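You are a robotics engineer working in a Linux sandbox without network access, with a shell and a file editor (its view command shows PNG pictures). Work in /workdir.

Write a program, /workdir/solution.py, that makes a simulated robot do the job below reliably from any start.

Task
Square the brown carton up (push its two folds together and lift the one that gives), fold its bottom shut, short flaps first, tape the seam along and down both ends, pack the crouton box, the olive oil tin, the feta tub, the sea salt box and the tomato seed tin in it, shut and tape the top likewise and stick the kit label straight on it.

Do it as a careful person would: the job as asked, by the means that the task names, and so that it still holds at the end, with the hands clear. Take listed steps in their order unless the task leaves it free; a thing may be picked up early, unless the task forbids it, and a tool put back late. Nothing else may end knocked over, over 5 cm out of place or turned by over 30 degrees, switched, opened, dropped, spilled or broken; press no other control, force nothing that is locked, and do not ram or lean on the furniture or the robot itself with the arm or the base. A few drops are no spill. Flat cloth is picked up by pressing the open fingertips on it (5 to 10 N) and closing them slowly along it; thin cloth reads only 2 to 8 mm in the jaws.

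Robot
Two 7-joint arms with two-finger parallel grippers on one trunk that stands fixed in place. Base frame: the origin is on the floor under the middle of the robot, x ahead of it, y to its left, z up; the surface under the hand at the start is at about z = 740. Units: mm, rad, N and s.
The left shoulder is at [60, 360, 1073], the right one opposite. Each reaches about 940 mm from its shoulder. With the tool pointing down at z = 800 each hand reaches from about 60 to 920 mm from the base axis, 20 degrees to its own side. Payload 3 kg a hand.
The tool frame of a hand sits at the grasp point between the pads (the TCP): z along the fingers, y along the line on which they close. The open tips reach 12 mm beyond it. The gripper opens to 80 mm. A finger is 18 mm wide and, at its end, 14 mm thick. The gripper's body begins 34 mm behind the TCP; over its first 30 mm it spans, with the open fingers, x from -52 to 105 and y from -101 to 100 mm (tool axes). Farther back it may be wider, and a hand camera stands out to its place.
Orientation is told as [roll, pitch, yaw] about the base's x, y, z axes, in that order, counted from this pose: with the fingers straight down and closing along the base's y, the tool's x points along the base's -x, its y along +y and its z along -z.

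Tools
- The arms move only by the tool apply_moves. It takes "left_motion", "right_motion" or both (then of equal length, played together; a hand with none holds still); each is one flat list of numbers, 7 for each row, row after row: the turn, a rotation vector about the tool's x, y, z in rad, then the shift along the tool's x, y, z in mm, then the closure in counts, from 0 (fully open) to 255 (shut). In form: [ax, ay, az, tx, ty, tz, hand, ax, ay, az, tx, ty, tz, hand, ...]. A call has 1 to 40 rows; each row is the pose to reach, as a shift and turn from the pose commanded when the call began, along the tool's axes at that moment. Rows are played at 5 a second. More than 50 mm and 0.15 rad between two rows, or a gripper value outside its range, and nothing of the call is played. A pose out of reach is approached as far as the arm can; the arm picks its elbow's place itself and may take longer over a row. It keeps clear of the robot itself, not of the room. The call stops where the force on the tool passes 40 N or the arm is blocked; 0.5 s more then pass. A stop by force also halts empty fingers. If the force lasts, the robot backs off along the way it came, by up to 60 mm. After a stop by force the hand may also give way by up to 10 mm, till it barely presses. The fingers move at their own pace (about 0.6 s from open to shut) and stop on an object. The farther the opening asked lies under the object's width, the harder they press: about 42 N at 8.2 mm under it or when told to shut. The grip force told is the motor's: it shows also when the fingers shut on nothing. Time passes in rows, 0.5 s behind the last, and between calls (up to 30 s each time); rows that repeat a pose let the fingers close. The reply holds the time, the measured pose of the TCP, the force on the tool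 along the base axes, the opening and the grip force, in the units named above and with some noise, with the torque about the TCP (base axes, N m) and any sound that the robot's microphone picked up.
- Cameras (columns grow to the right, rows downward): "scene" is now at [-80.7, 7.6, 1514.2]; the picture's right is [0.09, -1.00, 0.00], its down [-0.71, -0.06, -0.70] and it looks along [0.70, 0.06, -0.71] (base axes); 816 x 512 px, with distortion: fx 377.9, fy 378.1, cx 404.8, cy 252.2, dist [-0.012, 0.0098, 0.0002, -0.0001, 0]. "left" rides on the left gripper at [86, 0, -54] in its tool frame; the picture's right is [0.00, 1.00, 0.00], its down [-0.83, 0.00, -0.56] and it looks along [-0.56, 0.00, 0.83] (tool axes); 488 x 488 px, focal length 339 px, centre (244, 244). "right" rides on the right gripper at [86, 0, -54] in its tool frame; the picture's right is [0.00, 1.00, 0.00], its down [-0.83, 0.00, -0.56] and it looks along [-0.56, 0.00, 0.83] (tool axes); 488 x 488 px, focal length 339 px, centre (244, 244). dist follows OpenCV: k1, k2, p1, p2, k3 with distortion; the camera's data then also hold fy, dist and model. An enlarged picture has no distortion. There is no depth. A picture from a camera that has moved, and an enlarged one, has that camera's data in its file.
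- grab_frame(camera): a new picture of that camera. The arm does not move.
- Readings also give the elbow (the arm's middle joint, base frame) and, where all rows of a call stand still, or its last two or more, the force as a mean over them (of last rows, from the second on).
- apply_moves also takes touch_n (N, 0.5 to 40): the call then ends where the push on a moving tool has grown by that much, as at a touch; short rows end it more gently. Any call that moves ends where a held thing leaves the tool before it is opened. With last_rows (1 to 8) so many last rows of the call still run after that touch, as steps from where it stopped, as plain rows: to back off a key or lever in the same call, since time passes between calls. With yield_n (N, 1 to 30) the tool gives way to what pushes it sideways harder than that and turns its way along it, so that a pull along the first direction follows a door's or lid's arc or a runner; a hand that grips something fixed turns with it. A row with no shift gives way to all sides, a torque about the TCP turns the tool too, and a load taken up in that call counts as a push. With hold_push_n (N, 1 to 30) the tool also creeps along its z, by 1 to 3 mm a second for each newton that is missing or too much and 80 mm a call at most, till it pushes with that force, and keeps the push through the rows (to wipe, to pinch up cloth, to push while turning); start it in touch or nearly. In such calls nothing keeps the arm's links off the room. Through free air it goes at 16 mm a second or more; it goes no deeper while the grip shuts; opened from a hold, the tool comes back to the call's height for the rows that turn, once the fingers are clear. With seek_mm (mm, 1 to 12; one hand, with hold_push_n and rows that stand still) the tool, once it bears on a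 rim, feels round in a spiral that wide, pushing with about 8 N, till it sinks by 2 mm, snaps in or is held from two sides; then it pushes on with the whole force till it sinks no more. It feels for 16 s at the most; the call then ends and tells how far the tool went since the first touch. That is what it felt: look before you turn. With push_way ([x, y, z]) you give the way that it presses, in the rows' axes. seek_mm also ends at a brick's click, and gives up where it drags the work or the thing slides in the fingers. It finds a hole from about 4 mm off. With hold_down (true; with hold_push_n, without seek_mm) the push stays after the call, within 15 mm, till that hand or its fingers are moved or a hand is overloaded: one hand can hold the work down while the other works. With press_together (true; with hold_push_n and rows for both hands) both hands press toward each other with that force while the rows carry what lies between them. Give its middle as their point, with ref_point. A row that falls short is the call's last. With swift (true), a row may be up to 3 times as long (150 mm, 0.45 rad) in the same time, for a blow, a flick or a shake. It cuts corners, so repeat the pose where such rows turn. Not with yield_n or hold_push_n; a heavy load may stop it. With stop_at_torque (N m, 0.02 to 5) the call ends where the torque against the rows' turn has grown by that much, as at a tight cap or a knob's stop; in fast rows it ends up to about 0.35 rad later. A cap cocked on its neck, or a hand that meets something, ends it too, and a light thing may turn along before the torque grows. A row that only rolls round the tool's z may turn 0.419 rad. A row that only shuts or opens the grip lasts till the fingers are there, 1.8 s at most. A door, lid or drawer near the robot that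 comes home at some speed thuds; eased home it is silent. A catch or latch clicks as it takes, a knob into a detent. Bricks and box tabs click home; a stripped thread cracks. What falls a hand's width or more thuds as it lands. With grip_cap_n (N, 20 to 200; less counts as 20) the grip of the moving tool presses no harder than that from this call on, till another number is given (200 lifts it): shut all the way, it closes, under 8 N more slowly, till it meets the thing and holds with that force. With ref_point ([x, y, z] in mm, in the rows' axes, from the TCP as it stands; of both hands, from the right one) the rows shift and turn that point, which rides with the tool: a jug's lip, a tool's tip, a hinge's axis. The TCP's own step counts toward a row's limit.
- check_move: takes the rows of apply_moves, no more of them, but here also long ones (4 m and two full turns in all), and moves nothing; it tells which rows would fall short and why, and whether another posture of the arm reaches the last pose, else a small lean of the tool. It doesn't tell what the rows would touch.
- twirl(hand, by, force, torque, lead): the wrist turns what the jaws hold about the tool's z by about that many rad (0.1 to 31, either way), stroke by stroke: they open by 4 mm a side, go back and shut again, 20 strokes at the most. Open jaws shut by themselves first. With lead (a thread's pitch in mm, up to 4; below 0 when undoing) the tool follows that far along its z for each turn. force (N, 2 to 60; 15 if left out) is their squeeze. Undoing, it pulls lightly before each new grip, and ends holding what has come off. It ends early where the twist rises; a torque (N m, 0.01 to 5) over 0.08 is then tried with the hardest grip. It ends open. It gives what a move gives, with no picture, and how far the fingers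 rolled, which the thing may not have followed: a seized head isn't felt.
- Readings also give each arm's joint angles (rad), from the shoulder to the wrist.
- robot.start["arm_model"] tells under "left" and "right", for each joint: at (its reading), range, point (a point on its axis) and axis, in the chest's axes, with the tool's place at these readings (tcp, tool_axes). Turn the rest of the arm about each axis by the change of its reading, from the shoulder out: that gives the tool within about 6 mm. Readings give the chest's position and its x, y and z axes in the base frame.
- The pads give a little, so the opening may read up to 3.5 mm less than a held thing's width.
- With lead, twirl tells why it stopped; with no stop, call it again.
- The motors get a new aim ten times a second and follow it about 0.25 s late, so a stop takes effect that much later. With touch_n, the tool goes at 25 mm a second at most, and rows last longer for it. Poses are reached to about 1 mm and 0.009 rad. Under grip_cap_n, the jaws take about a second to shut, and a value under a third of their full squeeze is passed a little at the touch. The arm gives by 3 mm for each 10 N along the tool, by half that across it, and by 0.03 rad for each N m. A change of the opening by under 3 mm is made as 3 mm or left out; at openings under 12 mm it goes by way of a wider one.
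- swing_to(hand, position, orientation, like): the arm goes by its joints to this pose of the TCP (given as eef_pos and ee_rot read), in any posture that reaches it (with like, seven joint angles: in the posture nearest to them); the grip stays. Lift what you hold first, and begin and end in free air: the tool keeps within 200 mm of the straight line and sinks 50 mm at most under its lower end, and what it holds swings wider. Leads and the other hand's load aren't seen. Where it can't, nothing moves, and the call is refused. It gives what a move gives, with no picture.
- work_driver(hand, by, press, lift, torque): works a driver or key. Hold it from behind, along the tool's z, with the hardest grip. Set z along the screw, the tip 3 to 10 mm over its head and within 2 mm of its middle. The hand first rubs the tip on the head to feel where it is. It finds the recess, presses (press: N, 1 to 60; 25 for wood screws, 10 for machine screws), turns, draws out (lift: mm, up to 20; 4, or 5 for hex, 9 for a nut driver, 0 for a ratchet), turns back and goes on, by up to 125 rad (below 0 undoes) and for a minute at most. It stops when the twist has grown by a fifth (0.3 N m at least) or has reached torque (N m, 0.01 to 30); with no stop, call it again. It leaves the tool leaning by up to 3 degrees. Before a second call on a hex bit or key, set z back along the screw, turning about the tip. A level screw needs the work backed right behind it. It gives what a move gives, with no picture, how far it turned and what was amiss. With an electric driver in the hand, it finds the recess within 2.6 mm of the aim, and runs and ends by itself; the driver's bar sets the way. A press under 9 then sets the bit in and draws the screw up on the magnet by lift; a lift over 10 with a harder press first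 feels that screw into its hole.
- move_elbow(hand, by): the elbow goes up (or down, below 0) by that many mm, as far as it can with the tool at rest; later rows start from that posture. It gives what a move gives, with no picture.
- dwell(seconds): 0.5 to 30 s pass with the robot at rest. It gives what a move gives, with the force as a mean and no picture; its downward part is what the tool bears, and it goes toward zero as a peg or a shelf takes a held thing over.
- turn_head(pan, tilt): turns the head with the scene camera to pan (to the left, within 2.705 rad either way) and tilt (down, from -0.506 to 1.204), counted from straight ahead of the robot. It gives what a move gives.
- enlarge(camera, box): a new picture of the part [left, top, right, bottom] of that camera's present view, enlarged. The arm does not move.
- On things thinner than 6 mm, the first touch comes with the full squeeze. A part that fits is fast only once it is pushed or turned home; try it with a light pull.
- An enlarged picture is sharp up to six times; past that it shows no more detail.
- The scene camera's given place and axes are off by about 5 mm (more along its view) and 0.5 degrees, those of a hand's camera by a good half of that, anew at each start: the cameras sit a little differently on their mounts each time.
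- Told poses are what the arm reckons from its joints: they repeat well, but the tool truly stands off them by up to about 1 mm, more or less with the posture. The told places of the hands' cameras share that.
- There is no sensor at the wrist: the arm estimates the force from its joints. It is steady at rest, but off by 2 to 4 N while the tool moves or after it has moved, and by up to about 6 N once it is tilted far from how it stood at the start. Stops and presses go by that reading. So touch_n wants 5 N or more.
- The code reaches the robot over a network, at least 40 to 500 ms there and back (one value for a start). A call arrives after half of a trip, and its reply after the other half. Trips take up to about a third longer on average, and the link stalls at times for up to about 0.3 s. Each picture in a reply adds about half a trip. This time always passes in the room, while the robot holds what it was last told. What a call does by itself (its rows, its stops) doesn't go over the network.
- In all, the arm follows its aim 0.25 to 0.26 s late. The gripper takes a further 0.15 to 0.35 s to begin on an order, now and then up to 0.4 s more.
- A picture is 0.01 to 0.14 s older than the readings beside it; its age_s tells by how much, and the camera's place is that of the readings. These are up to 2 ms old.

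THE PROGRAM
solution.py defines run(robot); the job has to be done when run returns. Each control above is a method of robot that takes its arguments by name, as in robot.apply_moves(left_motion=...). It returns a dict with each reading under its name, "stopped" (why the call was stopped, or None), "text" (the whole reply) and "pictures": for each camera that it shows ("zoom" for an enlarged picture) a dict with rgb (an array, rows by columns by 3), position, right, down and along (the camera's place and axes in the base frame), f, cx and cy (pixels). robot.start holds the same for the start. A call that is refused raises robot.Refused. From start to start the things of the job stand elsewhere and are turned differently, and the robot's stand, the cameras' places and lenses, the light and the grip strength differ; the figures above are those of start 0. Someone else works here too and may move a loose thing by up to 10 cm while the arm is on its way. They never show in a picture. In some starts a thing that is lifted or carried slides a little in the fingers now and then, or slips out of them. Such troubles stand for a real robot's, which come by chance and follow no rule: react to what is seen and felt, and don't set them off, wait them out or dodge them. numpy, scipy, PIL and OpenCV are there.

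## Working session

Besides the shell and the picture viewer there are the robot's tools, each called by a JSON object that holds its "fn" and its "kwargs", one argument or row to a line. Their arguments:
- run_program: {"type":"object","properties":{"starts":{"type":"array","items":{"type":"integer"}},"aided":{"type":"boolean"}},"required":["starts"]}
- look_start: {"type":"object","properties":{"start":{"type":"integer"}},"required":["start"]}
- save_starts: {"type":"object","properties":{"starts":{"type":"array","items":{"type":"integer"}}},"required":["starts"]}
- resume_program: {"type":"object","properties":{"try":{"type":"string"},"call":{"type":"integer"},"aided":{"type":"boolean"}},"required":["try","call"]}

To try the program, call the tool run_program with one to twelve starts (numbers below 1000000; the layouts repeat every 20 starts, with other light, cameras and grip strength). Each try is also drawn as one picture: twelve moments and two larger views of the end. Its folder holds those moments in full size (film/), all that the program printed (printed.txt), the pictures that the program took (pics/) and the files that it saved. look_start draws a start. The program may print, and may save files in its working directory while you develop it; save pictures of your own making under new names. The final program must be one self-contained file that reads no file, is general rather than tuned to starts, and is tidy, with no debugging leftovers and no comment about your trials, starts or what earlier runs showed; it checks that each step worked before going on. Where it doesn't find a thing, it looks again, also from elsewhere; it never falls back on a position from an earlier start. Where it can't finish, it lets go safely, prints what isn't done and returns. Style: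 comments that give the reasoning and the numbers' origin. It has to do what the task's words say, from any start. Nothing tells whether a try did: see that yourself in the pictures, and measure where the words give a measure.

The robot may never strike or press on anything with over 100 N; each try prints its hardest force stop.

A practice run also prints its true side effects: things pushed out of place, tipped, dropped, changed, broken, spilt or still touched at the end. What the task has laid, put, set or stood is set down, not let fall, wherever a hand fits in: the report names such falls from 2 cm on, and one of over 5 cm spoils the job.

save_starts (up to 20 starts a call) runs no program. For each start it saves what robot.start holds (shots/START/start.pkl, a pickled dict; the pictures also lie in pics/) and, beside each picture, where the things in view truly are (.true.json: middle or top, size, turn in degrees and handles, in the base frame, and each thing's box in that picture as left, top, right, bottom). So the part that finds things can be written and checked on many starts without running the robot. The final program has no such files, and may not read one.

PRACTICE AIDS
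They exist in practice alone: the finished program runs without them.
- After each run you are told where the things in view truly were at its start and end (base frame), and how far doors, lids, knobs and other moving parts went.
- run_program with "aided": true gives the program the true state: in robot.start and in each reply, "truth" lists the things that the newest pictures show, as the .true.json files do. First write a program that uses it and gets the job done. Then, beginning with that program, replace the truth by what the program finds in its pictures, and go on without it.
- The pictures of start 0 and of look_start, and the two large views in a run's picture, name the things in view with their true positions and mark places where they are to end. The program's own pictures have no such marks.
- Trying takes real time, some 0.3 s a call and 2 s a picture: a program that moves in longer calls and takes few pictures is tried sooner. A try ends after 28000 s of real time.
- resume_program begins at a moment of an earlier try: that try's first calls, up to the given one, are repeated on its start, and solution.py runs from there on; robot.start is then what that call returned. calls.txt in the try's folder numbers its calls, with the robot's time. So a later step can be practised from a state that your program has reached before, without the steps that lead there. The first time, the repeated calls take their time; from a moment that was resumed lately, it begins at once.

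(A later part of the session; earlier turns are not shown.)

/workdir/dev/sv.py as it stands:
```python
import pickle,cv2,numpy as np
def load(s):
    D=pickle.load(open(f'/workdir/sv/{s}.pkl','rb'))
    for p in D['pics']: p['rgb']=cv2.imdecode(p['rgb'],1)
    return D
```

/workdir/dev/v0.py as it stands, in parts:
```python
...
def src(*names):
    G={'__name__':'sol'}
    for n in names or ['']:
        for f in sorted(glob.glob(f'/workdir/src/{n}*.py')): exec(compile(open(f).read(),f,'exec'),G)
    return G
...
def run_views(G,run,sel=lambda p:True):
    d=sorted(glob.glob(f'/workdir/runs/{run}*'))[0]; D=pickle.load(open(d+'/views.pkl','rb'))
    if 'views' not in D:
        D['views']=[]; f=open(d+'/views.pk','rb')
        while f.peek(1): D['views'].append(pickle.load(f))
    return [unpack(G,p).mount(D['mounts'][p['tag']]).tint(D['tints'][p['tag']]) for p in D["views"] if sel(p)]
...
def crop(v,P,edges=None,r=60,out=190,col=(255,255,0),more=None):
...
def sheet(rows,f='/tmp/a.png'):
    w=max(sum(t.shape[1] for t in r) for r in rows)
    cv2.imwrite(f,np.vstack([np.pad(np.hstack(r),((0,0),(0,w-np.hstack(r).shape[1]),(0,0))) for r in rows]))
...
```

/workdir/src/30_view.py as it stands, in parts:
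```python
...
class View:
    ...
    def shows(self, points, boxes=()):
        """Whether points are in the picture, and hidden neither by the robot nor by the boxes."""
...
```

```bash
cd /workdir && cat > /tmp/t1.py <<'E'
from v0 import *
G=src(); globals().update(G)
V=run_views(G,'099_start73',lambda p:p["call"]<25 or p['stage']=='stick_label')
P=np.array([843,-110,873.])
VV=[v for v in V if v.camera=='scene' and v.shows(P[None])[0]]
W=V[-3:]
t=V[-1].info['truth']['kit label']['centre']
sheet([[crop(VV[0],P,None,230,640)]+[crop(v,np.array(t)+(40,20,0),None,170,640) for v in W if v.camera=='scene']])
E
./py /tmp/t1.py
```

```text
(no output)
```

View /tmp/a.png

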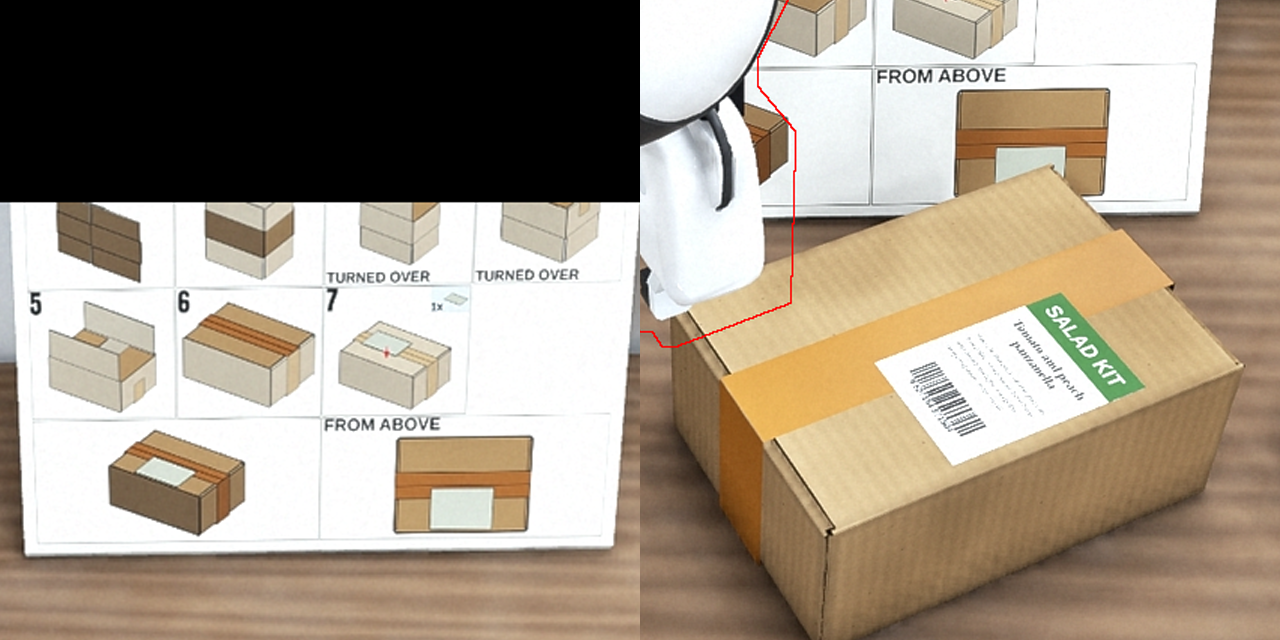

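```bash
cd /workdir && wc -l src/*.py && cat dev/build.py && cat src/10_arm.py src/30_view.py
```

```text
    88 src/00_head.py
    45 src/05_box.py
   207 src/10_arm.py
   197 src/20_move.py
   168 src/30_view.py
    89 src/32_fit.py
   322 src/35_find.py
    43 src/38_eyes.py
   319 src/40_steps.py
   243 src/45_plan.py
   216 src/50_job.py
   126 src/55_goods.py
   116 src/60_erect.py
    65 src/65_shut.py
   289 src/67_tape.py
   126 src/70_pack.py
    81 src/75_label.py
    34 src/90_run.py
  2774 total
"""build.py [--final] [--from RUN_DIR STAGE] [--until STAGE] [--extra FILE] [--set PYTHON]"""
import sys,glob,base64,zlib,pickle
a=sys.argv[1:]; opt=lambda k,n=1:a[a.index(k)+1:a.index(k)+1+n] if k in a else None
s=''.join(open(f).read() for f in sorted(glob.glob('/workdir/src/*.py')))
if '--final' in a: s=''.join(l for l in s.splitlines(True) if not l.rstrip().endswith('# DEV'))
else:
    state=None
    if opt('--from',2):
        run,stage=opt('--from',2); d=glob.glob(f'/workdir/runs/{run}*')[0]; raw=open(f'{d}/ck_{stage}.pkl','rb').read()
        state=base64.b64encode(zlib.compress(raw)).decode(); print('resume',d.split('/')[-1],'call',pickle.loads(raw)['calls'])
    s+=f'\nSTATE={state!r}\nUNTIL={(opt("--until") or [None])[0]!r}\n'+open('/workdir/dev/harness.py').read()
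    if opt('--extra'): s+='\n'+open(opt('--extra')[0]).read()
    if opt('--set'): s+='\n'+opt('--set')[0]+'\n'
compile(s,'solution.py','exec'); open('/workdir/solution.py','w').write(s)


# ---------------------------------------------------------------------------------------------
# The arms' geometry. It is that of the right arm with all joints at 0, as the arm model of the
# robot tells it; the left arm is its mirror image. Joint angles are in rad.

LIMITS = np.array([[-2.86, 2.86], [-1.73, 1.73], [-2.86, 2.86], [0.1, 3.04], [-2.86, 2.86], [-0.58, 3.12],
                   [-3.65, 2.08]])
EASY = np.array([0.3, 0.2, 0.1, 2.0, 0, 1.2, 0])  # elbow up, forearm not twisted
SHOULDER = np.array([60, -360, 1073.0])
UPPER_ARM, FOREARM, WRIST = np.array([[82.5, 0, 316], [-82.5, 0, 384], [-88, 0, 207.1]])
MIRROR = {'left': np.diag([1.0, -1, 1]), 'right': np.eye(3)}

# The hand in its tool axes, as the robot's description and the pictures show it.
HAND_BOXES = [Box((0, 0, -71), np.eye(3), (44, 202, 74)),      # body
              Box((-41, 0, -61), np.eye(3), (22, 34, 38)),     # the black box on its back
              Box((89, 0, -63), np.eye(3), (32, 32, 34)),      # camera
              Box((48, 0, -66), np.eye(3), (52, 16, 20))]      # the camera's stalk
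HAND_BALLS = np.array([[0, 0, -5, 22], [0, 40, -15, 27], [0, -40, -15, 27], [0, 72, -70, 46], [0, -72, -70, 46],
                       [-5, 0, -68, 52], [89, 0, -63, 28]], float)


def skin(box, pitch=14):
    """Points on the faces of a block."""
    p = np.stack(np.meshgrid(*[np.linspace(-1, 1, int(2 * h / pitch) + 2) for h in box.half]), -1).reshape(-1, 3)
    return box.at(p[np.abs(p).max(1) == 1] * box.half)


HAND_SKIN = np.concatenate([skin(b) for b in HAND_BOXES])


def finger(opening, side):
    """A finger is 18 wide; it is 14 thick at its tip and flares to 26."""
    return np.array([(x, side * (opening / 2 + y * thick), z) for z, thick in ((12, 14), (-6, 20), (-25, 26), (-34, 26))
                     for x in (-9, 9) for y in (0, 1)])


def hand_points(step):
    p, r, opening = step
    return p + np.concatenate([HAND_SKIN, finger(opening, 1), finger(opening, -1)]) @ r.T


def link_axes(q):
    a = np.degrees(q)
    upper = rz(a[..., 0]) @ ry(a[..., 1]) @ rz(a[..., 2])
    fore = upper @ ry(a[..., 3])
    rolled = fore @ rz(a[..., 4])
    wrist = rolled @ ry(a[..., 5])
    return upper, fore, rolled, wrist, wrist @ rz(a[..., 6])


def tool_pose(q, hand):
    upper, fore, _, wrist, tool = link_axes(q)
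    m = MIRROR[hand]
    return (SHOULDER + upper @ UPPER_ARM + fore @ FOREARM + wrist @ WRIST) @ m, m @ tool @ m


def postures(step, hand):
    """Joint angles that reach a pose: four in closed form for each angle of the last joint."""
    m, q7 = MIRROR[hand], np.arange(LIMITS[6, 0] + 0.03, LIMITS[6, 1], 0.04)
    wrist = m @ step[1] @ m @ rz(-np.degrees(q7))
    w = m @ step[0] - SHOULDER - wrist @ WRIST
    a, b = norm(UPPER_ARM), norm(FOREARM)
    found = []
    with np.errstate(invalid='ignore'):
        q4 = (np.arccos(((w * w).sum(-1) - a * a - b * b) / (2 * a * b))
              + np.arctan2(UPPER_ARM[0], UPPER_ARM[2]) - np.arctan2(FOREARM[0], FOREARM[2]))
        u, v = FOREARM + UPPER_ARM @ ry(np.degrees(q4)), np.einsum('nji,nj->ni', wrist, w)
        for bend in (1, -1):
            reach = bend * np.sqrt(u[:, 0] ** 2 - v[:, 1] ** 2)
            q5 = np.arctan2(0, u[:, 0]) - np.arctan2(v[:, 1], reach)
            q6 = np.arctan2(reach, u[:, 2]) - np.arctan2(v[:, 0], v[:, 2])
            upper = wrist @ ry(-np.degrees(q6)) @ rz(-np.degrees(q5)) @ ry(-np.degrees(q4))
            for s in (1, -1):
                found.append(np.stack([np.arctan2(s * upper[:, 1, 2], s * upper[:, 0, 2]),
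                                       s * np.arccos(np.clip(upper[:, 2, 2], -1, 1)),
                                       np.arctan2(s * upper[:, 2, 1], -s * upper[:, 2, 0]), q4, q5, q6, q7], -1))
    middle = LIMITS.mean(1)
    q = middle + wrap(np.concatenate(found) - middle, 2 * np.pi)
    return q[joint_margin(q) > 0]


def joint_margin(q):
    return np.nan_to_num(np.minimum(q - LIMITS[:, 0], LIMITS[:, 1] - q).min(-1), nan=-1)


ARM_RADII = np.array([62, 62, 62, 58, 58, 60, 60, 52, 42, 42, 54, 54, 50, 48, 48, 48, 48], float)


def arm_balls(q, hand):
    """Middles of the balls (ARM_RADII) that cover upper arm, elbow, forearm and wrist."""
    upper, fore, rolled, wrist, _ = link_axes(q)
    elbow = SHOULDER + upper @ UPPER_ARM
    joint = elbow + fore @ FOREARM
    parts = [(SHOULDER + 0 * elbow, upper, [(0, 0, 120), (0, 0, 190), (0, 0, 250)]),
             (elbow, upper, [(0, -55, 0), (0, 55, 0)]),
             (joint, rolled, [(0, 0, -290), (0, 0, -230), (0, 35, -170), (0, 80, -120), (0, 80, -70), (0, 40, 0),
                              (0, 76, 0), (0, 0, 0)]),
             (joint, wrist, [(-88, 0, t) for t in (-30, 3, 35, 70)])]
    return np.concatenate([o[..., None, :] + np.array(p, float) @ np.swapaxes(r, -1, -2) for o, r, p in parts],
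                          -2) @ MIRROR[hand]


def all_balls(q, hand, load):
    """Middles and radii of the balls that cover the arm, the hand and its load (tool axes)."""
    p, r = tool_pose(q, hand)
    carried = np.r_[HAND_BALLS, load]
    return (np.concatenate([arm_balls(q, hand), p[..., None, :] + carried[:, :3] @ np.swapaxes(r, -1, -2)], -2),
            np.r_[ARM_RADII, carried[:, 3]])


def ball_gap(centres, radii, boxes, other=None):
    """The least room between the balls of an arm and the table, the robot and the blocks."""
    x, y, z = np.moveaxis(centres, -1, 0)
    # Toward the sides the table holds things up to 110 mm high that are not looked at.
    gap = z - TABLE - np.clip((np.abs(y) + radii - 560) * 1.5, 0, 110)
    gap = np.minimum(gap, np.hypot(x + 110, y) - 90)  # trunk and head
    post = np.hypot(x - SHOULDER[0], np.abs(y) + SHOULDER[1]) - 72 + np.maximum(0, z - 1130)  # under the shoulders
    gap[..., 10:] = np.minimum(gap, post)[..., 10:]
    for box in boxes:
        gap = np.minimum(gap, box.distance(centres))
    if other is not None:
        gap = np.minimum(gap, (norm(centres[..., None, :] - other[0]) - other[1]).min(-1))
    gap = (gap - radii).min(-1)
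    n = len(ARM_RADII)
    if len(radii) > n:  # the hand against its own upper arm
        own = norm(centres[..., n:, None, :] - centres[..., None, :7, :]) - radii[n:, None] - radii[:7]
        gap = np.minimum(gap, own.min((-1, -2)))
    return gap


def follow(path, hand, boxes=(), other=None):
    """The postures at the first step, the worst margin along the path from each, and those at its end.

    Like the robot, it takes each step with the least turn of the joints, and where one is at its limit
    it makes do with the others. The margin is the distance from the limits in rad, or the arm's room
    from the blocks and the other arm in units of 100 mm; it is below 0 where a step is missed.
    """
    m, first = MIRROR[hand], postures(path[0], hand)
    q, worst = first, np.ones(len(first))
    for p, r, _ in path if len(first) else ():
        free = np.ones(q.shape, bool)
        for _ in range(3):
            upper, fore, rolled, wrist, tool = link_axes(q)
            elbow = SHOULDER + upper @ UPPER_ARM
            joint = elbow + fore @ FOREARM
            tip = joint + wrist @ WRIST
            about = np.stack([Z + 0 * tip, rz(np.degrees(q[:, 0]))[..., 1], upper[..., 2], upper[..., 1], fore[..., 2],
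                              rolled[..., 1], wrist[..., 2]], 1)
            lever = tip[:, None] - np.stack([SHOULDER + 0 * tip] * 3 + [elbow, joint, joint, tip], 1)
            effect = np.concatenate([np.cross(about, lever) / 300, about], -1) * free[..., None]  # 300 mm count as 1 rad
            miss = np.c_[(m @ p - tip) / 300, rotvec(m @ r @ m @ np.swapaxes(tool, 1, 2))]
            q = q + (effect @ np.linalg.solve(np.swapaxes(effect, 1, 2) @ effect + 1e-4 * np.eye(6), miss[..., None]))[..., 0]
            free &= (q > LIMITS[:, 0]) & (q < LIMITS[:, 1])
            q = np.clip(q, *LIMITS.T)
        balls = arm_balls(q, hand)  # the last four lie on the tool's axis, in whichever posture
        worst = np.minimum.reduce([worst, joint_margin(q), 0.4 - 20 * norm(miss), ball_gap(balls, ARM_RADII, (), other) / 100,
                                   ball_gap(balls[:, :-4], ARM_RADII[:-4], boxes) / 100])
    return first, worst, q


def posture_worth(q, margin):
    return np.minimum(margin, 0.3) + 2 * np.minimum(margin, 0.15) - 0.04 * norm(q - EASY)


def route(start, goal, gap, need):
    """Corners of a way through joint space that keeps this much room, or None."""
    rng = np.random.default_rng(need)
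    ends = gap(np.array([start, goal]))

    def free(a, b):
        q = np.linspace(a, b, int(np.abs(b - a).max() / 0.04) + 2)
        # Near its ends the way cannot have more room than they have.
        least = np.minimum(ends[0] - 3 + 40 * np.abs(q - start).max(1), ends[1] - 3 + 40 * np.abs(q - goal).max(1))
        return (gap(q) >= np.minimum(need, least)).all()

    def nearby(count, *spreads):
        q = start + (goal - start) * rng.random((count, 1)) + rng.normal(0, rng.choice(spreads, (count, 1)), (count, 7))
        return np.clip(q, LIMITS[:, 0] + 0.1, LIMITS[:, 1] - 0.1)

    if free(start, goal):
        return [start, goal]
    # One corner mostly does. The shortest ways, for the tool and for the joints, are tried first.
    corners = nearby(2000, 0.1, 0.2, 0.4)
    corners = corners[gap(corners) > need]
    length = sum(norm(tool_pose(corners, 'right')[0] - tool_pose(q, 'right')[0]) + 100 * norm(corners - q)
                 for q in (start, goal))
    for q in corners[length.argsort()[:400:2]]:
        if free(start, q) and free(q, goal):
            return [start, q, goal]
    trees = [[start]], [[goal]]  # else two trees grow till they meet; a branch is its whole way from the root
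    for i, q in enumerate(nearby(4000, 0.3, 0.9)):
        mine, theirs = trees[i % 2], trees[1 - i % 2]
        branch = mine[norm(np.array([b[-1] for b in mine]) - q).argmin()]
        q = branch[-1] + (q - branch[-1]) * min(1, 0.8 / norm(q - branch[-1]))
        if not free(branch[-1], q):
            continue
        mine.append(branch + [q])
        rest = theirs[norm(np.array([b[-1] for b in theirs]) - q).argmin()]
        if free(q, rest[-1]):
            way = (mine[-1] + rest[::-1])[::1 - 2 * (i % 2)]
            corners, at = [start], 0
            while at < len(way) - 1:
                at = next(j for j in range(len(way) - 1, at, -1) if j == at + 1 or free(way[at], way[j]))
                corners.append(way[at])
            return corners
    return None


# ---------------------------------------------------------------------------------------------
# Pictures and cameras

class View:
    """A picture with its camera. The mount's error, once known, is taken off the told place."""

    def __init__(self, picture, camera):
        self.camera = camera
        self.rgb = np.ascontiguousarray(picture['rgb'])
        self.f = picture['f']
        self.centre = np.array([picture['cx'], picture['cy']])
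        self.told = (np.array(picture['position'], float),
                     Rotation.from_matrix(np.c_[picture['right'], picture['down'], picture['along']]).as_matrix())
        self.eye, self.axes = self.told
        self.size = np.array(self.rgb.shape[1::-1])
        self.smooth = cv2.GaussianBlur(self.rgb.astype(np.uint16) * 256, (0, 0), 0.7)
        self.screen = np.zeros(self.rgb.shape[:2], np.uint8)  # 1 where the robot is in the way
        self.cast = 0

    def tint(self, cast):
        self.cast = cast
        return self

    def light(self, uv):
        """The logarithm of red, green and blue: an edge then has the same step in sun and in shade."""
        return np.log(sample(self.smooth, uv) / np.float32(256) + 25)

    def hsv(self, points):
        """Hue, saturation and value at points in the room."""
        rgb = sample(self.smooth, self.project(points)) / np.float32(255 * 256)
        h, s, v = np.moveaxis(cv2.cvtColor(rgb.reshape(1, -1, 3), cv2.COLOR_RGB2HSV).reshape(rgb.shape), -1, 0)
        return h - self.cast, s, v

    def mount(self, error):
        """error: shift (mm) and rotation vector (rad) in the camera's own axes."""
        eye, a = self.told
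        self.eye, self.axes = eye + a @ error[:3], a @ rotmat(error[3:])
        return self

    def project(self, points):
        d = (np.asarray(points, float) - self.eye) @ self.axes
        return self.centre + self.f * d[..., :2] / np.maximum(d[..., 2:], 1e-3)

    def rays(self, uv):
        d = (np.asarray(uv, float) - self.centre) / self.f
        return unit(np.concatenate([d, np.ones_like(d[..., :1])], -1) @ self.axes.T)

    def inside(self, uv, rim=2):
        return ((uv >= rim) & (uv <= self.size - rim)).all(-1)

    def shows(self, points, boxes=()):
        """Whether points are in the picture, and hidden neither by the robot nor by the boxes."""
        uv = self.project(points)
        seen = self.inside(uv, 3) & (sample(self.screen, uv) < 0.5)
        for box in boxes:
            seen &= ~box.hides(points, self.eye)
        return seen


def sample(image, uv):
    """Bilinear values of an image at points of any shape; the border is repeated."""
    flat = (np.asarray(uv) - PIXEL).reshape(-1, 2).astype(np.float32)
    count = len(flat)
    flat = np.concatenate([flat, np.zeros((-count % 1024, 2), np.float32)]).reshape(-1, 1024, 2)
    out = cv2.remap(image, flat, None, cv2.INTER_LINEAR, borderMode=cv2.BORDER_REPLICATE)
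    return out.reshape((-1,) + image.shape[2:])[:count].reshape(np.shape(uv)[:-1] + image.shape[2:])


PIXEL = 0.5  # picture coordinates count from the corner of the first pixel, arrays from its middle


def plane_grid(x0, x1, y0, y1, step, z):
    gx, gy = np.meshgrid(np.arange(x0, x1, step), np.arange(y0, y1, step), indexing='ij')
    return np.stack([gx, gy, np.full(gx.shape, float(z))], -1)


def shared_marks(views):
    """Marks that pictures have in common: each mark's picture and place in it, and pairs of marks."""
    step, level = 1.25, TABLE + 30
    sift = cv2.SIFT_create(2000, contrastThreshold=0.015)
    places, codes = [], []
    for v in views:
        # Seen from straight above, a mark looks the same from every camera.
        ray = v.rays(v.size / 2)
        x, y, _ = v.eye + ray * (level - v.eye[2]) / ray[2]
        grid = plane_grid(max(200, x - 350), x + 350, y - 420, y + 420, step, level)
        top = sample(cv2.cvtColor(v.rgb, cv2.COLOR_RGB2GRAY), v.project(grid))
        keys, code = sift.detectAndCompute(top, cv2.erode(v.shows(grid).astype(np.uint8), np.ones((9, 9))))
        places.append(grid[0, 0] + step * np.array([(k.pt[1], k.pt[0], 0) for k in keys]).reshape(-1, 3))
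        codes.append(code)
    first = np.cumsum([0] + [len(p) for p in places])
    pairs = []
    for i, j in itertools.combinations(range(len(views)), 2):
        if norm(views[i].eye - views[j].eye) < 30 or min(len(places[i]), len(places[j])) < 2:
            continue
        gap = (codes[i] ** 2).sum(1)[:, None] + (codes[j] ** 2).sum(1) - 2 * codes[i] @ codes[j].T
        gap[cdist(places[i], places[j]) > 90] = 400 ** 2  # more than the parallax of any of the things
        best, (least, second) = gap.argmin(1), np.partition(gap, 1, 1)[:, :2].T
        sure = (least < 0.55 * second) & (least < 250 ** 2) & (gap.argmin(0)[best] == np.arange(len(best)))
        pairs += [(first[i] + k, first[j] + best[k]) for k in np.flatnonzero(sure)]
    return (np.repeat(np.arange(len(views)), np.diff(first)),
            np.concatenate([v.project(p) for v, p in zip(views, places)]), np.array(pairs).reshape(-1, 2))


def calibrate(views):
    """How each camera sits on its mount; the views are corrected by it.

    The rays to one mark must meet. The hands move by known amounts between the pictures, which
    fixes the scale and the place of the whole.
    """
    picture, uv, pairs = shared_marks(views)
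    cameras = sorted({v.camera for v in views})
    # The sizes of the errors, as the robot's description gives them.
    spread = np.array([[5, 5, 8, .009, .009, .009] if c == 'scene' else [3, 3, 3, .005, .005, .005] for c in cameras])

    def rays(x, marks):
        eye, ray = np.zeros((2,) + marks.shape + (3,))
        for n, v in enumerate(views):
            v.mount((x.reshape(-1, 6) * spread)[cameras.index(v.camera)])
            mine = picture[marks] == n
            eye[mine], ray[mine] = v.eye, v.rays(uv[marks[mine]])
        return eye, ray

    def pair_miss(x):
        eye, ray = rays(x, pairs)
        return ((eye[:, 1] - eye[:, 0]) * unit(np.cross(ray[:, 0], ray[:, 1]))).sum(1)[:, None]

    def solve(miss, x, softs):
        for soft in softs:  # wrong matches are weighed down step by step
            weight = 1 / (1 + (norm(miss(x)) / soft) ** 2)
            weight *= np.sqrt(min(1, 600 / (weight ** 2).sum())) / soft  # many marks share one error of the arm
            x = least_squares(lambda x: np.r_[(miss(x) * weight[:, None]).ravel(), x], x, max_nfev=3).x
        return x

    x = solve(pair_miss, np.zeros(spread.size), (6, 3))
    # A mark in three or more pictures also fixes depth, which a pair leaves free.
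    good = pairs[norm(pair_miss(x)) < 3]
    _, track = connected_components(coo_matrix((np.ones(len(good)), good.T), (len(uv),) * 2), directed=False)
    length = np.bincount(track)
    pictures = np.bincount(np.unique(np.c_[track, picture], axis=0)[:, 0])
    marks = np.flatnonzero(((length >= 3) & (length == pictures))[track])
    track = np.unique(track[marks], return_inverse=True)[1]

    def track_miss(x):
        eye, ray = rays(x, marks)
        across = np.eye(3) - ray[:, :, None] * ray[:, None]
        a, b = np.zeros((track.max() + 1, 3, 3)), np.zeros((track.max() + 1, 3, 1))
        np.add.at(a, track, across)
        np.add.at(b, track, across @ eye[..., None])
        return (across @ (np.linalg.solve(a, b)[track] - eye[..., None]))[..., 0]

    x = solve(track_miss, x, (4, 2, 1, 0.7, 0.7))
    rays(x, marks)
    return dict(zip(cameras, x.reshape(-1, 6) * spread))


WOOD = 25  # the table's hue; each camera's colour cast is taken off so that it shows this


def tints(views):
    """By how much each camera shifts the hue of the wood, which covers most of the table."""
    grid, hues = plane_grid(440, 760, -700, 700, 8.0, TABLE), {}
    for v in views:
        h, s, _ = v.hsv(grid)
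        hues.setdefault(v.camera, []).extend(h[v.shows(grid) & (h > 10) & (h < 48) & (s > 0.2)])
    return {camera: np.percentile(h, 30) - WOOD if h else 0 for camera, h in hues.items()}
```

```bash
cd /workdir && cat src/40_steps.py src/60_erect.py
```

```text
# ---------------------------------------------------------------------------------------------
# Where the hands go on the carton
#
# It is 240 by 170 inside, of 3.5 mm card; its walls are 101 high and its flaps 87 long. The hinges
# lie on the inner faces, those of the long flaps 4 mm above those of the short ones.

CARD, LONG, SHORT, FLAP = 3.5, 240, 170, 87
END, FLANK = LONG / 2 + CARD, SHORT / 2 + CARD  # the outer faces, from the middle
TAPE, TAIL = 48, 56  # the tape's width, and how far it is to go down the ends
CARRY_LEVEL = TABLE + 270  # with the grasp point here, the goods pass over the open flaps
LOWEST = TABLE + 44  # with it any lower in the carton, the wrist would sit on them
CREASED, SHUT = (48, 48, 86, 86), (90, 90, 90, 90)  # the flaps as they spring back, and under the tape


def tip_on(point, normal, r, opening):
    """The step that puts the fingertips' rear edge at a point of a face with this outward normal.

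    That edge is the one away from the camera. Where the front edge would cut into the face, the
    tips rest on that one.
    """
    return np.array(point, float) - r @ (-9, 0, 12) + normal * max(0, -18 * (r[:, 0] @ normal)), r, opening


def placed(step, origin, frame):
    return origin + frame @ step[0], frame @ step[1], step[2]


def pair(steps):
    """Steps of (left, right) as the two paths of a move."""
    return dict(zip(HANDS, zip(*steps)))


def leaning(side, lean):
    """Fingers down, camera toward +y or -y, and the wrist leaning that way."""
    return axes((0, -side * sin(lean), -cos(lean)), (0, side * cos(lean), -sin(lean)))


# The fingers take the folds this far toward the bottom flaps. When the tube has been stood on end,
# the hands, then upright, end that much higher over the things on the table.
FOLD_OFFSET, FOLD_OPENING = 22, 20


def folds(flat, angle, gap=0, up=0):
    """Both hands at the folds of the carton as it opens; angle is that inside the folds.

    The crease between the lower walls stays on the table. The right fold is the one that gives: the
    right fingers lean over it, so as to push on its upper layer, and lift it as they push. From 55
    degrees on the long wall rises too, which keeps the line between the folds level.
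    """
    tilt = max(0, min(angle - 55, np.interp(angle, (55, 90, 120), (16, 35, 45))))
    crease = np.array([-FOLD_OFFSET, -35, TABLE + 5 + up])
    left = crease + Z + LONG * np.array([0, cos(tilt), sin(tilt)])
    right = crease + SHORT * np.array([0, -cos(angle - tilt), sin(angle - tilt)])
    # The arms give under the 10 N that it takes to start the folds; after that it takes 2 N.
    squeeze = (np.interp(angle, (2, 8, 14, 25, 60, 90), (2, 4, 3, 0, -2, -3)) - gap) * unit(left - right)
    steps = []
    for side, point, lean, height in ((1, left, np.interp(angle - tilt, (55, 80, 90), (4, 35, 55)), 2.8),
                                      (-1, right, np.interp(angle, (0, 50, 90, 135), (-12, -20, 0, 50)), 9)):
        r = leaning(side, lean)
        step = (point - side * squeeze - r @ (-9, 0, 12 - height), r, FOLD_OPENING)
        steps.append(placed(step, np.r_[flat[:2], 0], rz(flat[2])))
    return steps


def tube_grip(centre, frame, gap, lean=78):
    """Both hands on the short walls of the tube, opened to its stop at 135 degrees.

    There it is rigid, and the folds lie straight across from each other. The fingers hold on a
    wall only within some 15 degrees of its normal.
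    """
    return [placed(tip_on((-FOLD_OFFSET, s * (FLANK + gap), 8 * s), s * Y, leaning(s, lean), FOLD_OPENING), centre, frame)
            for s in (1, -1)]


def tube_turn(xy, yaw):
    """The tube is stood on end in the air, bottom flaps up. Its corners sweep a radius of 220 mm."""
    return [tube_grip(np.r_[xy, TABLE + 290], rz(yaw * u) @ ry(90 * u), -4) for u in np.linspace(0, 1, 7)]


def tube_release(xy, yaw):
    """The hands leave the tube that stands on end. It follows them for 45 mm."""
    return [tube_grip(np.r_[xy, TABLE + 137 + up], rz(yaw) @ ry(90), gap)
            for gap, up in ((-4, 0), (30, 0), (70, 25), (75, 190))]


def erecting(flat, tube):
    """The whole way of the hands from the flat carton to the tube on end; the arms keep their posture on it."""
    return ([folds(flat, angle) for angle in (2, 55, 90, 126)]
            + tube_turn(tube[:2], tube[2]) + tube_release(tube[:2], tube[2]))


class Carton:
    """The squared carton: x across the seam and away from the robot, y along it to the left.

    Heights count from the hinges of the upper short flaps. Bottom up, it stands on its top flaps.
    """

    def __init__(self, xy, yaw, bottom_up, skew=0, flaps=(0, 0, 0, 0), taped=False):
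        self.xy, self.yaw, self.bottom_up, self.skew, self.taped = np.array(xy, float), yaw, bottom_up, skew, taped
        self.flaps = np.array(flaps, float)  # near, far, right, left; 0 is upright and 90 is shut
        self.origin = np.r_[self.xy, TABLE + (182.5 if bottom_up else 98.5)]
        self.frame = rz(yaw)

    def with_flaps(self, flaps, taped=False):
        return Carton(self.xy, self.yaw, self.bottom_up, self.skew, flaps, taped)

    def step(self, step):
        return placed(step, self.origin, self.frame)

    def at(self, local):
        return self.origin + np.asarray(local, float) @ self.frame.T

    def box(self, local):
        """A block that is told in its axes, but by its height over the floor."""
        return Box(self.frame @ local.centre + np.r_[self.xy, 0], self.frame @ local.axes, 2 * local.half)

    def block(self):
        """All the room that it takes up."""
        rise = FLAP * cos(min(self.flaps.min(), 90)) + 8
        return standing(self.xy, self.yaw, (2 * FLANK + 4, 2 * END + 4 + SHORT * abs(sin(self.skew)),
                                            self.origin[2] + rise - TABLE))

    def outline(self):
        """Its edges and its panels."""
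        edges, panels, askew = [], [], rz(self.skew)
        sides = [(s * SHORT / 2 * askew @ X, s * X, LONG, 4) for s in (-1, 1)]
        sides += [(s * LONG / 2 * Y, s * askew @ Y, SHORT, 0) for s in (-1, 1)]
        for (middle, out, width, level), bent in zip(sides, self.flaps):
            hinge = self.at(middle + level * Z)
            for length, angle, inset in ((TABLE - hinge[2], 0, -1), (FLAP, bent, 5)):
                frame = self.frame @ axes(Z * cos(angle) - out * sin(angle), out * cos(angle) + Z * sin(angle))
                panels.append(Box(hinge + frame @ (CARD / 2, 0, length / 2), frame, (CARD, width - inset, abs(length))))
                rim = np.array([(1, 1, -1), (1, 1, 1), (1, -1, 1), (1, -1, -1), (1, 1, -1)]) * panels[-1].half
                edges.append(line(*panels[-1].at(rim[:5 if length < 0 else 4])))
            edges.append(line(*panels[-1].at(rim[1:3] * (-1, 1, 1))))
        if self.taped:  # the walls and the long flaps' ends still show, and so do the tape's edges
            edges = edges[::3] + [e[::2] for e in edges[1:6:3]] + [line(*self.lane(s * TAPE / 2)) for s in (1, -1)]
        return np.concatenate(edges), panels

    def lane(self, x):
        """The corners of a line that runs with the tape, x off its middle."""
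        return self.at([(x, -END, 7.5 - TAIL), (x, -END, 7.5), (x, END, 7.5), (x, END, 7.5 - TAIL)])

    def view_from(self, side):
        """A hand over one end, its camera looking down into the carton."""
        return self.step((np.array([0, side * 190, 165.0]), leaning(side, 0), 80))

    def short_flap_grip(self, side, opening, up=0):
        """Jaws from above over a short flap, 30 mm down it."""
        return self.step((np.array([0, side * (END - CARD / 2), 69 + up]), rz(self.skew) @ DOWN, opening))

    def straddle(self, side, angle, radius, opening, roll=0, gap=0, out=0, up=0):
        """A hand at one end, its jaws astride the near long flap's side edge.

        The inner finger is on the short flap, which stands at the angle, at the radius from its
        hinge. roll turns the hand with the long flap.
        """
        r = axes((0, -side * cos(25), -sin(25)), Z)
        along, normal = np.array([0, -side * sin(angle), cos(angle)]), np.array([0, side * cos(angle), sin(angle)])
        point = (-FLANK + CARD / 2, side * (LONG / 2 + out), up) + along * radius + normal * (CARD + gap)
        hinge = np.array([-SHORT / 2, 0, 4])
        return self.step(placed(shifted(tip_on(point, normal, r, opening), -hinge), hinge, ry(roll)))

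    def folding(self, side):
        """The way of a hand while it holds the short flaps down and bends the near long flap over them."""
        down = lambda *roll, **more: self.straddle(side, 89.5, 22.5, 0, *roll, **more)
        way = [self.straddle(side, 0, 35, 24, gap=35, up=110), self.straddle(side, 0, 35, 24, gap=35), down(), down(38)]
        if side < 0:
            return way + [down(34, up=25, out=50)]
        return way + [down(34, up=42), down(54, up=42), down(54, up=42, out=50)]

    def push(self, side, angle, gap=0):
        """Shut fingers on a long flap: the right hand's on the near one (side -1), the left's on the far one.

        The hands stand back to back, as close as they can, so that their pushes hardly turn the carton.
        The right one leans toward the robot, out of the far flap's way. The fingertips, 28 mm across,
        roll from their inner edge to their outer one and never slide.
        """
        along, normal = np.array([-side * sin(angle), 0, cos(angle)]), np.array([side * cos(angle), 0, sin(angle)])
        r = ry(-28 * (side < 0)) @ leaning(side, 15)
        edge = -14 if r[:, 1] @ normal > -0.01 else 14
        point = (side * SHORT / 2, side * 28, 4) + along * (54 - edge)
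        return self.step((point + normal * (CARD + gap) - r @ (-9, edge, 12), r, 0))

    def fingers_on(self, side, x, y, height, opening, lean=0):
        """Fingertips over the shut top, the camera and the lean toward the hand's own end."""
        return self.step(tip_on((x, y, 7.5 + height), Z, leaning(side, lean), opening))

    def steadying(self, height):
        """The left hand on the far flap, beyond the reach of the gun as it goes down the left end."""
        return self.fingers_on(1, 45, -50, height, 17)

    def gun(self, y, height, angle):
        """The gun's origin and axes with its roller across the seam; at angle 0 it points down."""
        ahead = np.array([0, sin(angle), -cos(angle)])
        return self.at((0, y, 7.5 + height)), self.frame @ axes(-X, ahead)

    def inside(self, y, z, opening, lean=0):
        """A hand in the open carton. It is 157 deep with its camera and fits only at x = 26."""
        return self.at((26, y, z - self.origin[2])), self.frame @ rx(lean) @ DOWN, opening

    def reaching_in(self, level, end):
        """The way of a hand into the carton, with the leans that it needs there for a thing that goes to an end."""
        return ([self.inside(0, CARRY_LEVEL, 0), self.inside(0, level, 0)]
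                + [self.inside(end * 20, level, 0, end * 9), self.inside(-end * 26, LOWEST, 0, -end * 10)] * abs(end))

    def label(self, laid, up=0, opening=0, away=0):
        """The left hand as it rolls the label out over the near flap and half of the tape."""
        r = axes((0, -cos(62), -sin(62)), X)
        return self.step((np.array([-42, laid - 57, 7.5 + up]) - r[:, 2] * (109.5 - laid + away), r, opening))


def find_carton(views, guess, others, spread):
    """The carton near the guess, and the share of its edges that were seen.

    spread: how far off the guess may be in place, in yaw, in skew and in the flaps' angles.
    """
    def carton(x):
        return Carton(x[:2], x[2], guess.bottom_up, x[3], x[4:], guess.taped)

    x = np.r_[guess.xy, guess.yaw, guess.skew, guess.flaps]
    spread = np.repeat(spread, (2, 1, 1, 4)) * np.repeat((1, not guess.taped), 4)
    # The flaps are fitted when the place is known, as the search is surer with fewer unknowns.
    for part in ((1, 1, 1, 1, 0, 0, 0, 0), (0, 0, 0, 0, 1, 1, 1, 1), (0.3,) * 8):
        x, quality = fit(lambda x: carton(x).outline(), x, spread * part + 1e-3, views, others, 12, (1, 0.3))
    return carton(x), quality


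def search_carton(views, guess, others, spread):
    """Like find_carton, for a carton that may have been moved by 100 mm and turned."""
    def carton(x):
        return Carton(x[:2], x[2], guess.bottom_up, guess.skew, guess.flaps, guess.taped)

    shifts = [s for s in grid_of(range(-105, 106, 30), range(-105, 106, 30), (-14, 0, 14)) if norm(s[:2]) < 125]
    fits = [fit(lambda x: carton(x).outline(), np.r_[guess.xy, guess.yaw] + s, (11, 11, 5), views, others, 30, (1,))
            for s in shifts]
    return max((find_carton(views, carton(x), others, spread) for x, _ in sorted(fits, key=lambda f: -f[1])[:4]),
               key=lambda f: f[1])


def taped_share(views, c):
    """The shares of the right tail, the seam and the left tail that show tape.

    Tape takes the blue out of the card's colour. Where it glares, another picture shows that.
    """
    def blue(view, points):
        r, _, b = np.moveaxis(view.light(view.project(points)), -1, 0)
        return b - r

    shares = []
    for leg, normal in enumerate(np.array([-Y, Z, Y]) @ c.frame.T):
        lines = np.array([np.linspace(*c.lane(x)[leg:leg + 2], 14)[1:-1] for x in (-38, -14, 14, 38)])
        step = np.zeros(lines.shape[1])
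        for v in views:
            if unit(v.eye - lines[0, 0]) @ normal > 0.15:
                b = blue(v, lines)
                step = np.maximum(step, (b[::3].max(0) - b[1:3].max(0)) * v.shows(lines).all(0))
        if DEBUG: DEBUG.append(step.round(2))  # DEV
        shares.append(np.mean(step > 0.25))
    return np.array(shares)


def wall_grip(centre, yaw, roll, gap, tilt=None):
    """Open jaws against both end walls; roll turns the carton over, about its seam.

    The wrists lean up by 12 degrees at both ends of the turn; the camera starts below.
    """
    tilt = 12 * (roll / 90 - 1) if tilt is None else tilt
    return [placed(tip_on((0, s * (END + gap), 9), s * Y, axes((0, -s * cos(tilt), sin(tilt)), -Z), 80),
                   centre, rz(yaw) @ ry(roll)) for s in (1, -1)]


def turn_over(start, goal, height, gap=-3.3):
    """The steps that turn the carton over; it is held at this height when bottom up."""
    top = TABLE + 235  # its open flaps then clear the feeder
    steps = [wall_grip(np.r_[start.xy, z], start.yaw, 0, gap) for z in (height, top)]
    steps += [wall_grip(np.r_[start.xy + (goal.xy - start.xy) * u, top], start.yaw + (goal.yaw - start.yaw) * u,
                        180 * u, gap) for u in np.linspace(0, 1, 13)[1:]]
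    return steps + [wall_grip(np.r_[goal.xy, 2 * TABLE + 190 - height], goal.yaw, 180, gap)]


# The jaws take the handle at its front end, near the gun's centre of weight. They lean 25 degrees
# toward the roller, which keeps the wrist within its range all the way round the carton.
GUN_GRIP = (np.array([-176, 32.7, 5.0]), ry(-25) @ DOWN @ rz(180), 22)


def gun_at(pose, grip):
    """The gun's origin and axes, from the pose of the hand and its grip."""
    frame = pose[1] @ grip[1].T
    return pose[0] - frame @ grip[0], frame


def find_gun_grip(views, pose, guess):
    """How the hand holds the gun, or None. The handle can slide and tip in the jaws."""
    def grip(x):
        return guess[0] + (x[0], 0, x[1]), ry(x[2]) @ guess[1], 0

    def model(x):
        origin, frame = gun_at(pose, grip(x))
        return origin + edges @ frame.T, gun_boxes(origin, frame)[:4]

    edges = np.concatenate([GUN_TOP, ring((*ROLL, -24.5), 54.3, 20), ring((0, 0, -24.5), 12.4, 8)])
    fits = [fit(model, (0, 0, 0), spread, views, (), 3) for spread in ((1.5, 1.5, 1), (5, 4, 4), (9, 6, 7))]
    x, quality = max(fits, key=lambda f: f[1])
    note('gun grip', _f(x, 1), 'q%.2f' % quality)  # DEV
    return grip(x) if quality > 0.42 else None


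# The roller's way (y, height, the gun's angle): up the right end, along the seam, down the left end.
TAPE_WAY = [(-175, -50, 5), (-136, -50, 5), (-136, 12, 5), (0, 12, 5), (112, 12, 5), (112, 12, -58), (136, 12, -58),
            (136, -62, -58), (136, -62, -35), (175, -30, -35)]


def label_grip(label, opening):
    """The label's first 28.5 mm stand out over the feeder's bar and tip up into the slanting jaws."""
    r = axes((cos(50), 0, -sin(50)), Y)
    return placed((np.array([-28.5, 0, 0]) - 25 * r[:, 2], r, opening), np.r_[label[:2], LABEL_LEVEL], rz(label[2]))


# ---------------------------------------------------------------------------------------------
# Squaring the carton up

def slide_flat(job, goal):
    """Draw the flat carton to the goal with both hands, pressing on it where they reach best."""
    def paths(x, y):
        places = np.linspace(job.seen['flat carton'], goal, 5)
        return pair([[placed(((x, y + s * 100, TABLE + 24), leaning(s, 0), FOLD_OPENING), np.r_[p[:2], 0], rz(p[2]))
                      for s in (1, -1)] for p in places])

    def worth(spot):
        way = paths(*spot)
        return (min(margin(**way), 0.2) + min(gap_to(job.blocks('flat carton'), *way['left'], *way['right']), 14) / 50
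                - norm(spot) / 5000)

    spot = max(itertools.product((0, -80), (0, 70, -70)), key=worth)
    job.go(**{h: [shifted(path[0], 90 * Z), *path] for h, path in paths(*spot).items()})
    if job.look('flat carton', HANDS) < 15:
        drag(job.arms, 7, **paths(*spot))
        job.put('flat carton', goal)


def make_room(job):
    """Choose the places of the whole job, clear them, and slide the flat carton to the first one."""
    flat, room = job.seen['flat carton'], job.room.without('flat carton')
    squaring = room.for_squaring(flat)
    room = room.without(*squaring.hinder)
    _, before, landing, packing = room.for_turning()
    tube = room.without(*before.hinder, *landing.hinder, *packing.hinder).for_tube(squaring.place, before.place)
    job.tube_place, job.work_place = tube.place, before.place
    choices = squaring, tube, before, landing, packing
    note('plan', *[f'[{_f(c.place)}] {c.cost:.0f} {c.hinder or ""}' for c in choices], 'flat', _f(flat))  # DEV
    clear_for(job, *choices)
    if norm(squaring.place - flat) > 0:
        slide_flat(job, squaring.place)


def open_tube(job):
    """Push the folds together till the tube is at its stop, and hold it by its short walls."""
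    arms, flat = job.arms, job.seen['flat carton']
    arms.move(25, **pair([folds(flat, 2, 8, 60), folds(flat, 2, 8, 12)]))
    arms.move(CREEP, **pair([folds(flat, 2, 8), folds(flat, 2)]))
    try:
        arms.move(**pair([folds(flat, angle) for angle in np.linspace(2, 30, 12)]))
    except Stopped:
        return False
    arms.move(**pair([folds(flat, angle) for angle in np.linspace(34, 126, 24)]))
    middle = np.r_[flat[:2], TABLE + 175] + rz(flat[2]) @ (0, 50, 0)
    arms.move(**pair([tube_grip(middle, rz(flat[2]), 8)]))
    free = {h: arms.force(h) for h in HANDS}
    arms.move(CREEP, **pair([tube_grip(middle, rz(flat[2]), -4)]))
    note('tube grip', [_f((arms.force(h) - free[h]) @ rz(flat[2])) for h in HANDS])  # DEV
    return True


def square_up(job):
    """Open the flat carton and stand it on its top flaps."""
    arms = job.arms
    if job.carton:
        return
    for _ in range(5):
        make_room(job)
        flat, (*xy, yaw) = job.seen['flat carton'], job.tube_place
        job.go(**pair([folds(flat, 2, 8, 110)] + erecting(flat, job.tube_place)))
        moved = job.look('flat carton', HANDS)
        note('flat', _f(job.seen['flat carton'], 1), 'moved %.1f' % moved, true_carton())  # DEV
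        if moved > 9:
            continue
        if open_tube(job):
            break
        arms.move(**pair([folds(flat, 2, 8, 5), folds(flat, 2, 8, 110)]))
    else:
        raise Unfinished('the carton does not open')
    job.remove('flat carton')
    job.aloft = True
    arms.nudge(**{h: 60 * Z for h in HANDS})
    arms.move(15, **pair(tube_turn(xy, yaw)))
    stood, *away = tube_release(xy, yaw)
    job.carton = Carton(xy, yaw - 43, True, 13)  # let go, the tube springs back to about 103 degrees
    arms.move(20, rest=0, **pair([[shifted(s, 14 * Z) for s in stood]]))
    arms.move(CREEP, **pair([stood]))
    job.aloft = False
    arms.move(**pair(away[:2]))
    arms.ease(FAST, **pair(away[2:]))


def carry_square(job, goal):
    """Take the carton by its short flaps, pull it square and set it down at the goal."""
    arms, c = job.arms, job.carton

    def grips(carton, opening, up=0):
        return [carton.short_flap_grip(SIDE[h], opening, up) for h in HANDS]

    now = np.r_[c.xy, c.yaw, c.skew]
    way = [Carton(x[:2], x[2], c.bottom_up, x[3]) for x in np.linspace(now, np.r_[goal, 0], 8)]
    job.go(**pair([grips(c, 48, 60), grips(c, 48), grips(way[-1], 48)]))
    arms.jaws(rest=0, cap=200, left=48, right=48)
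    arms.move(20, **pair([grips(c, 48)]))
    arms.jaws(left=0, right=0)
    if all(1 < arms.opening(h) < 6 for h in HANDS):
        arms.move(**pair([grips(there, 0, 9) for there in way]))
        arms.move(CREEP, **pair([grips(way[-1], 0)]))
        job.carton = way[-1]
    arms.jaws(left=40, right=40)
    arms.nudge(25, left=60 * Z, right=60 * Z)


def stand_square(job):
    for _ in range(4):
        c = job.look_at_carton(job.carton, (10, 5, 5, 4))
        if abs(c.skew) < 2.5 and norm((np.r_[c.xy, c.yaw] - job.work_place) * (1, 1, 2)) < 12:
            return
        carry_square(job, job.work_place)
    raise Unfinished('the carton does not stay square')
```

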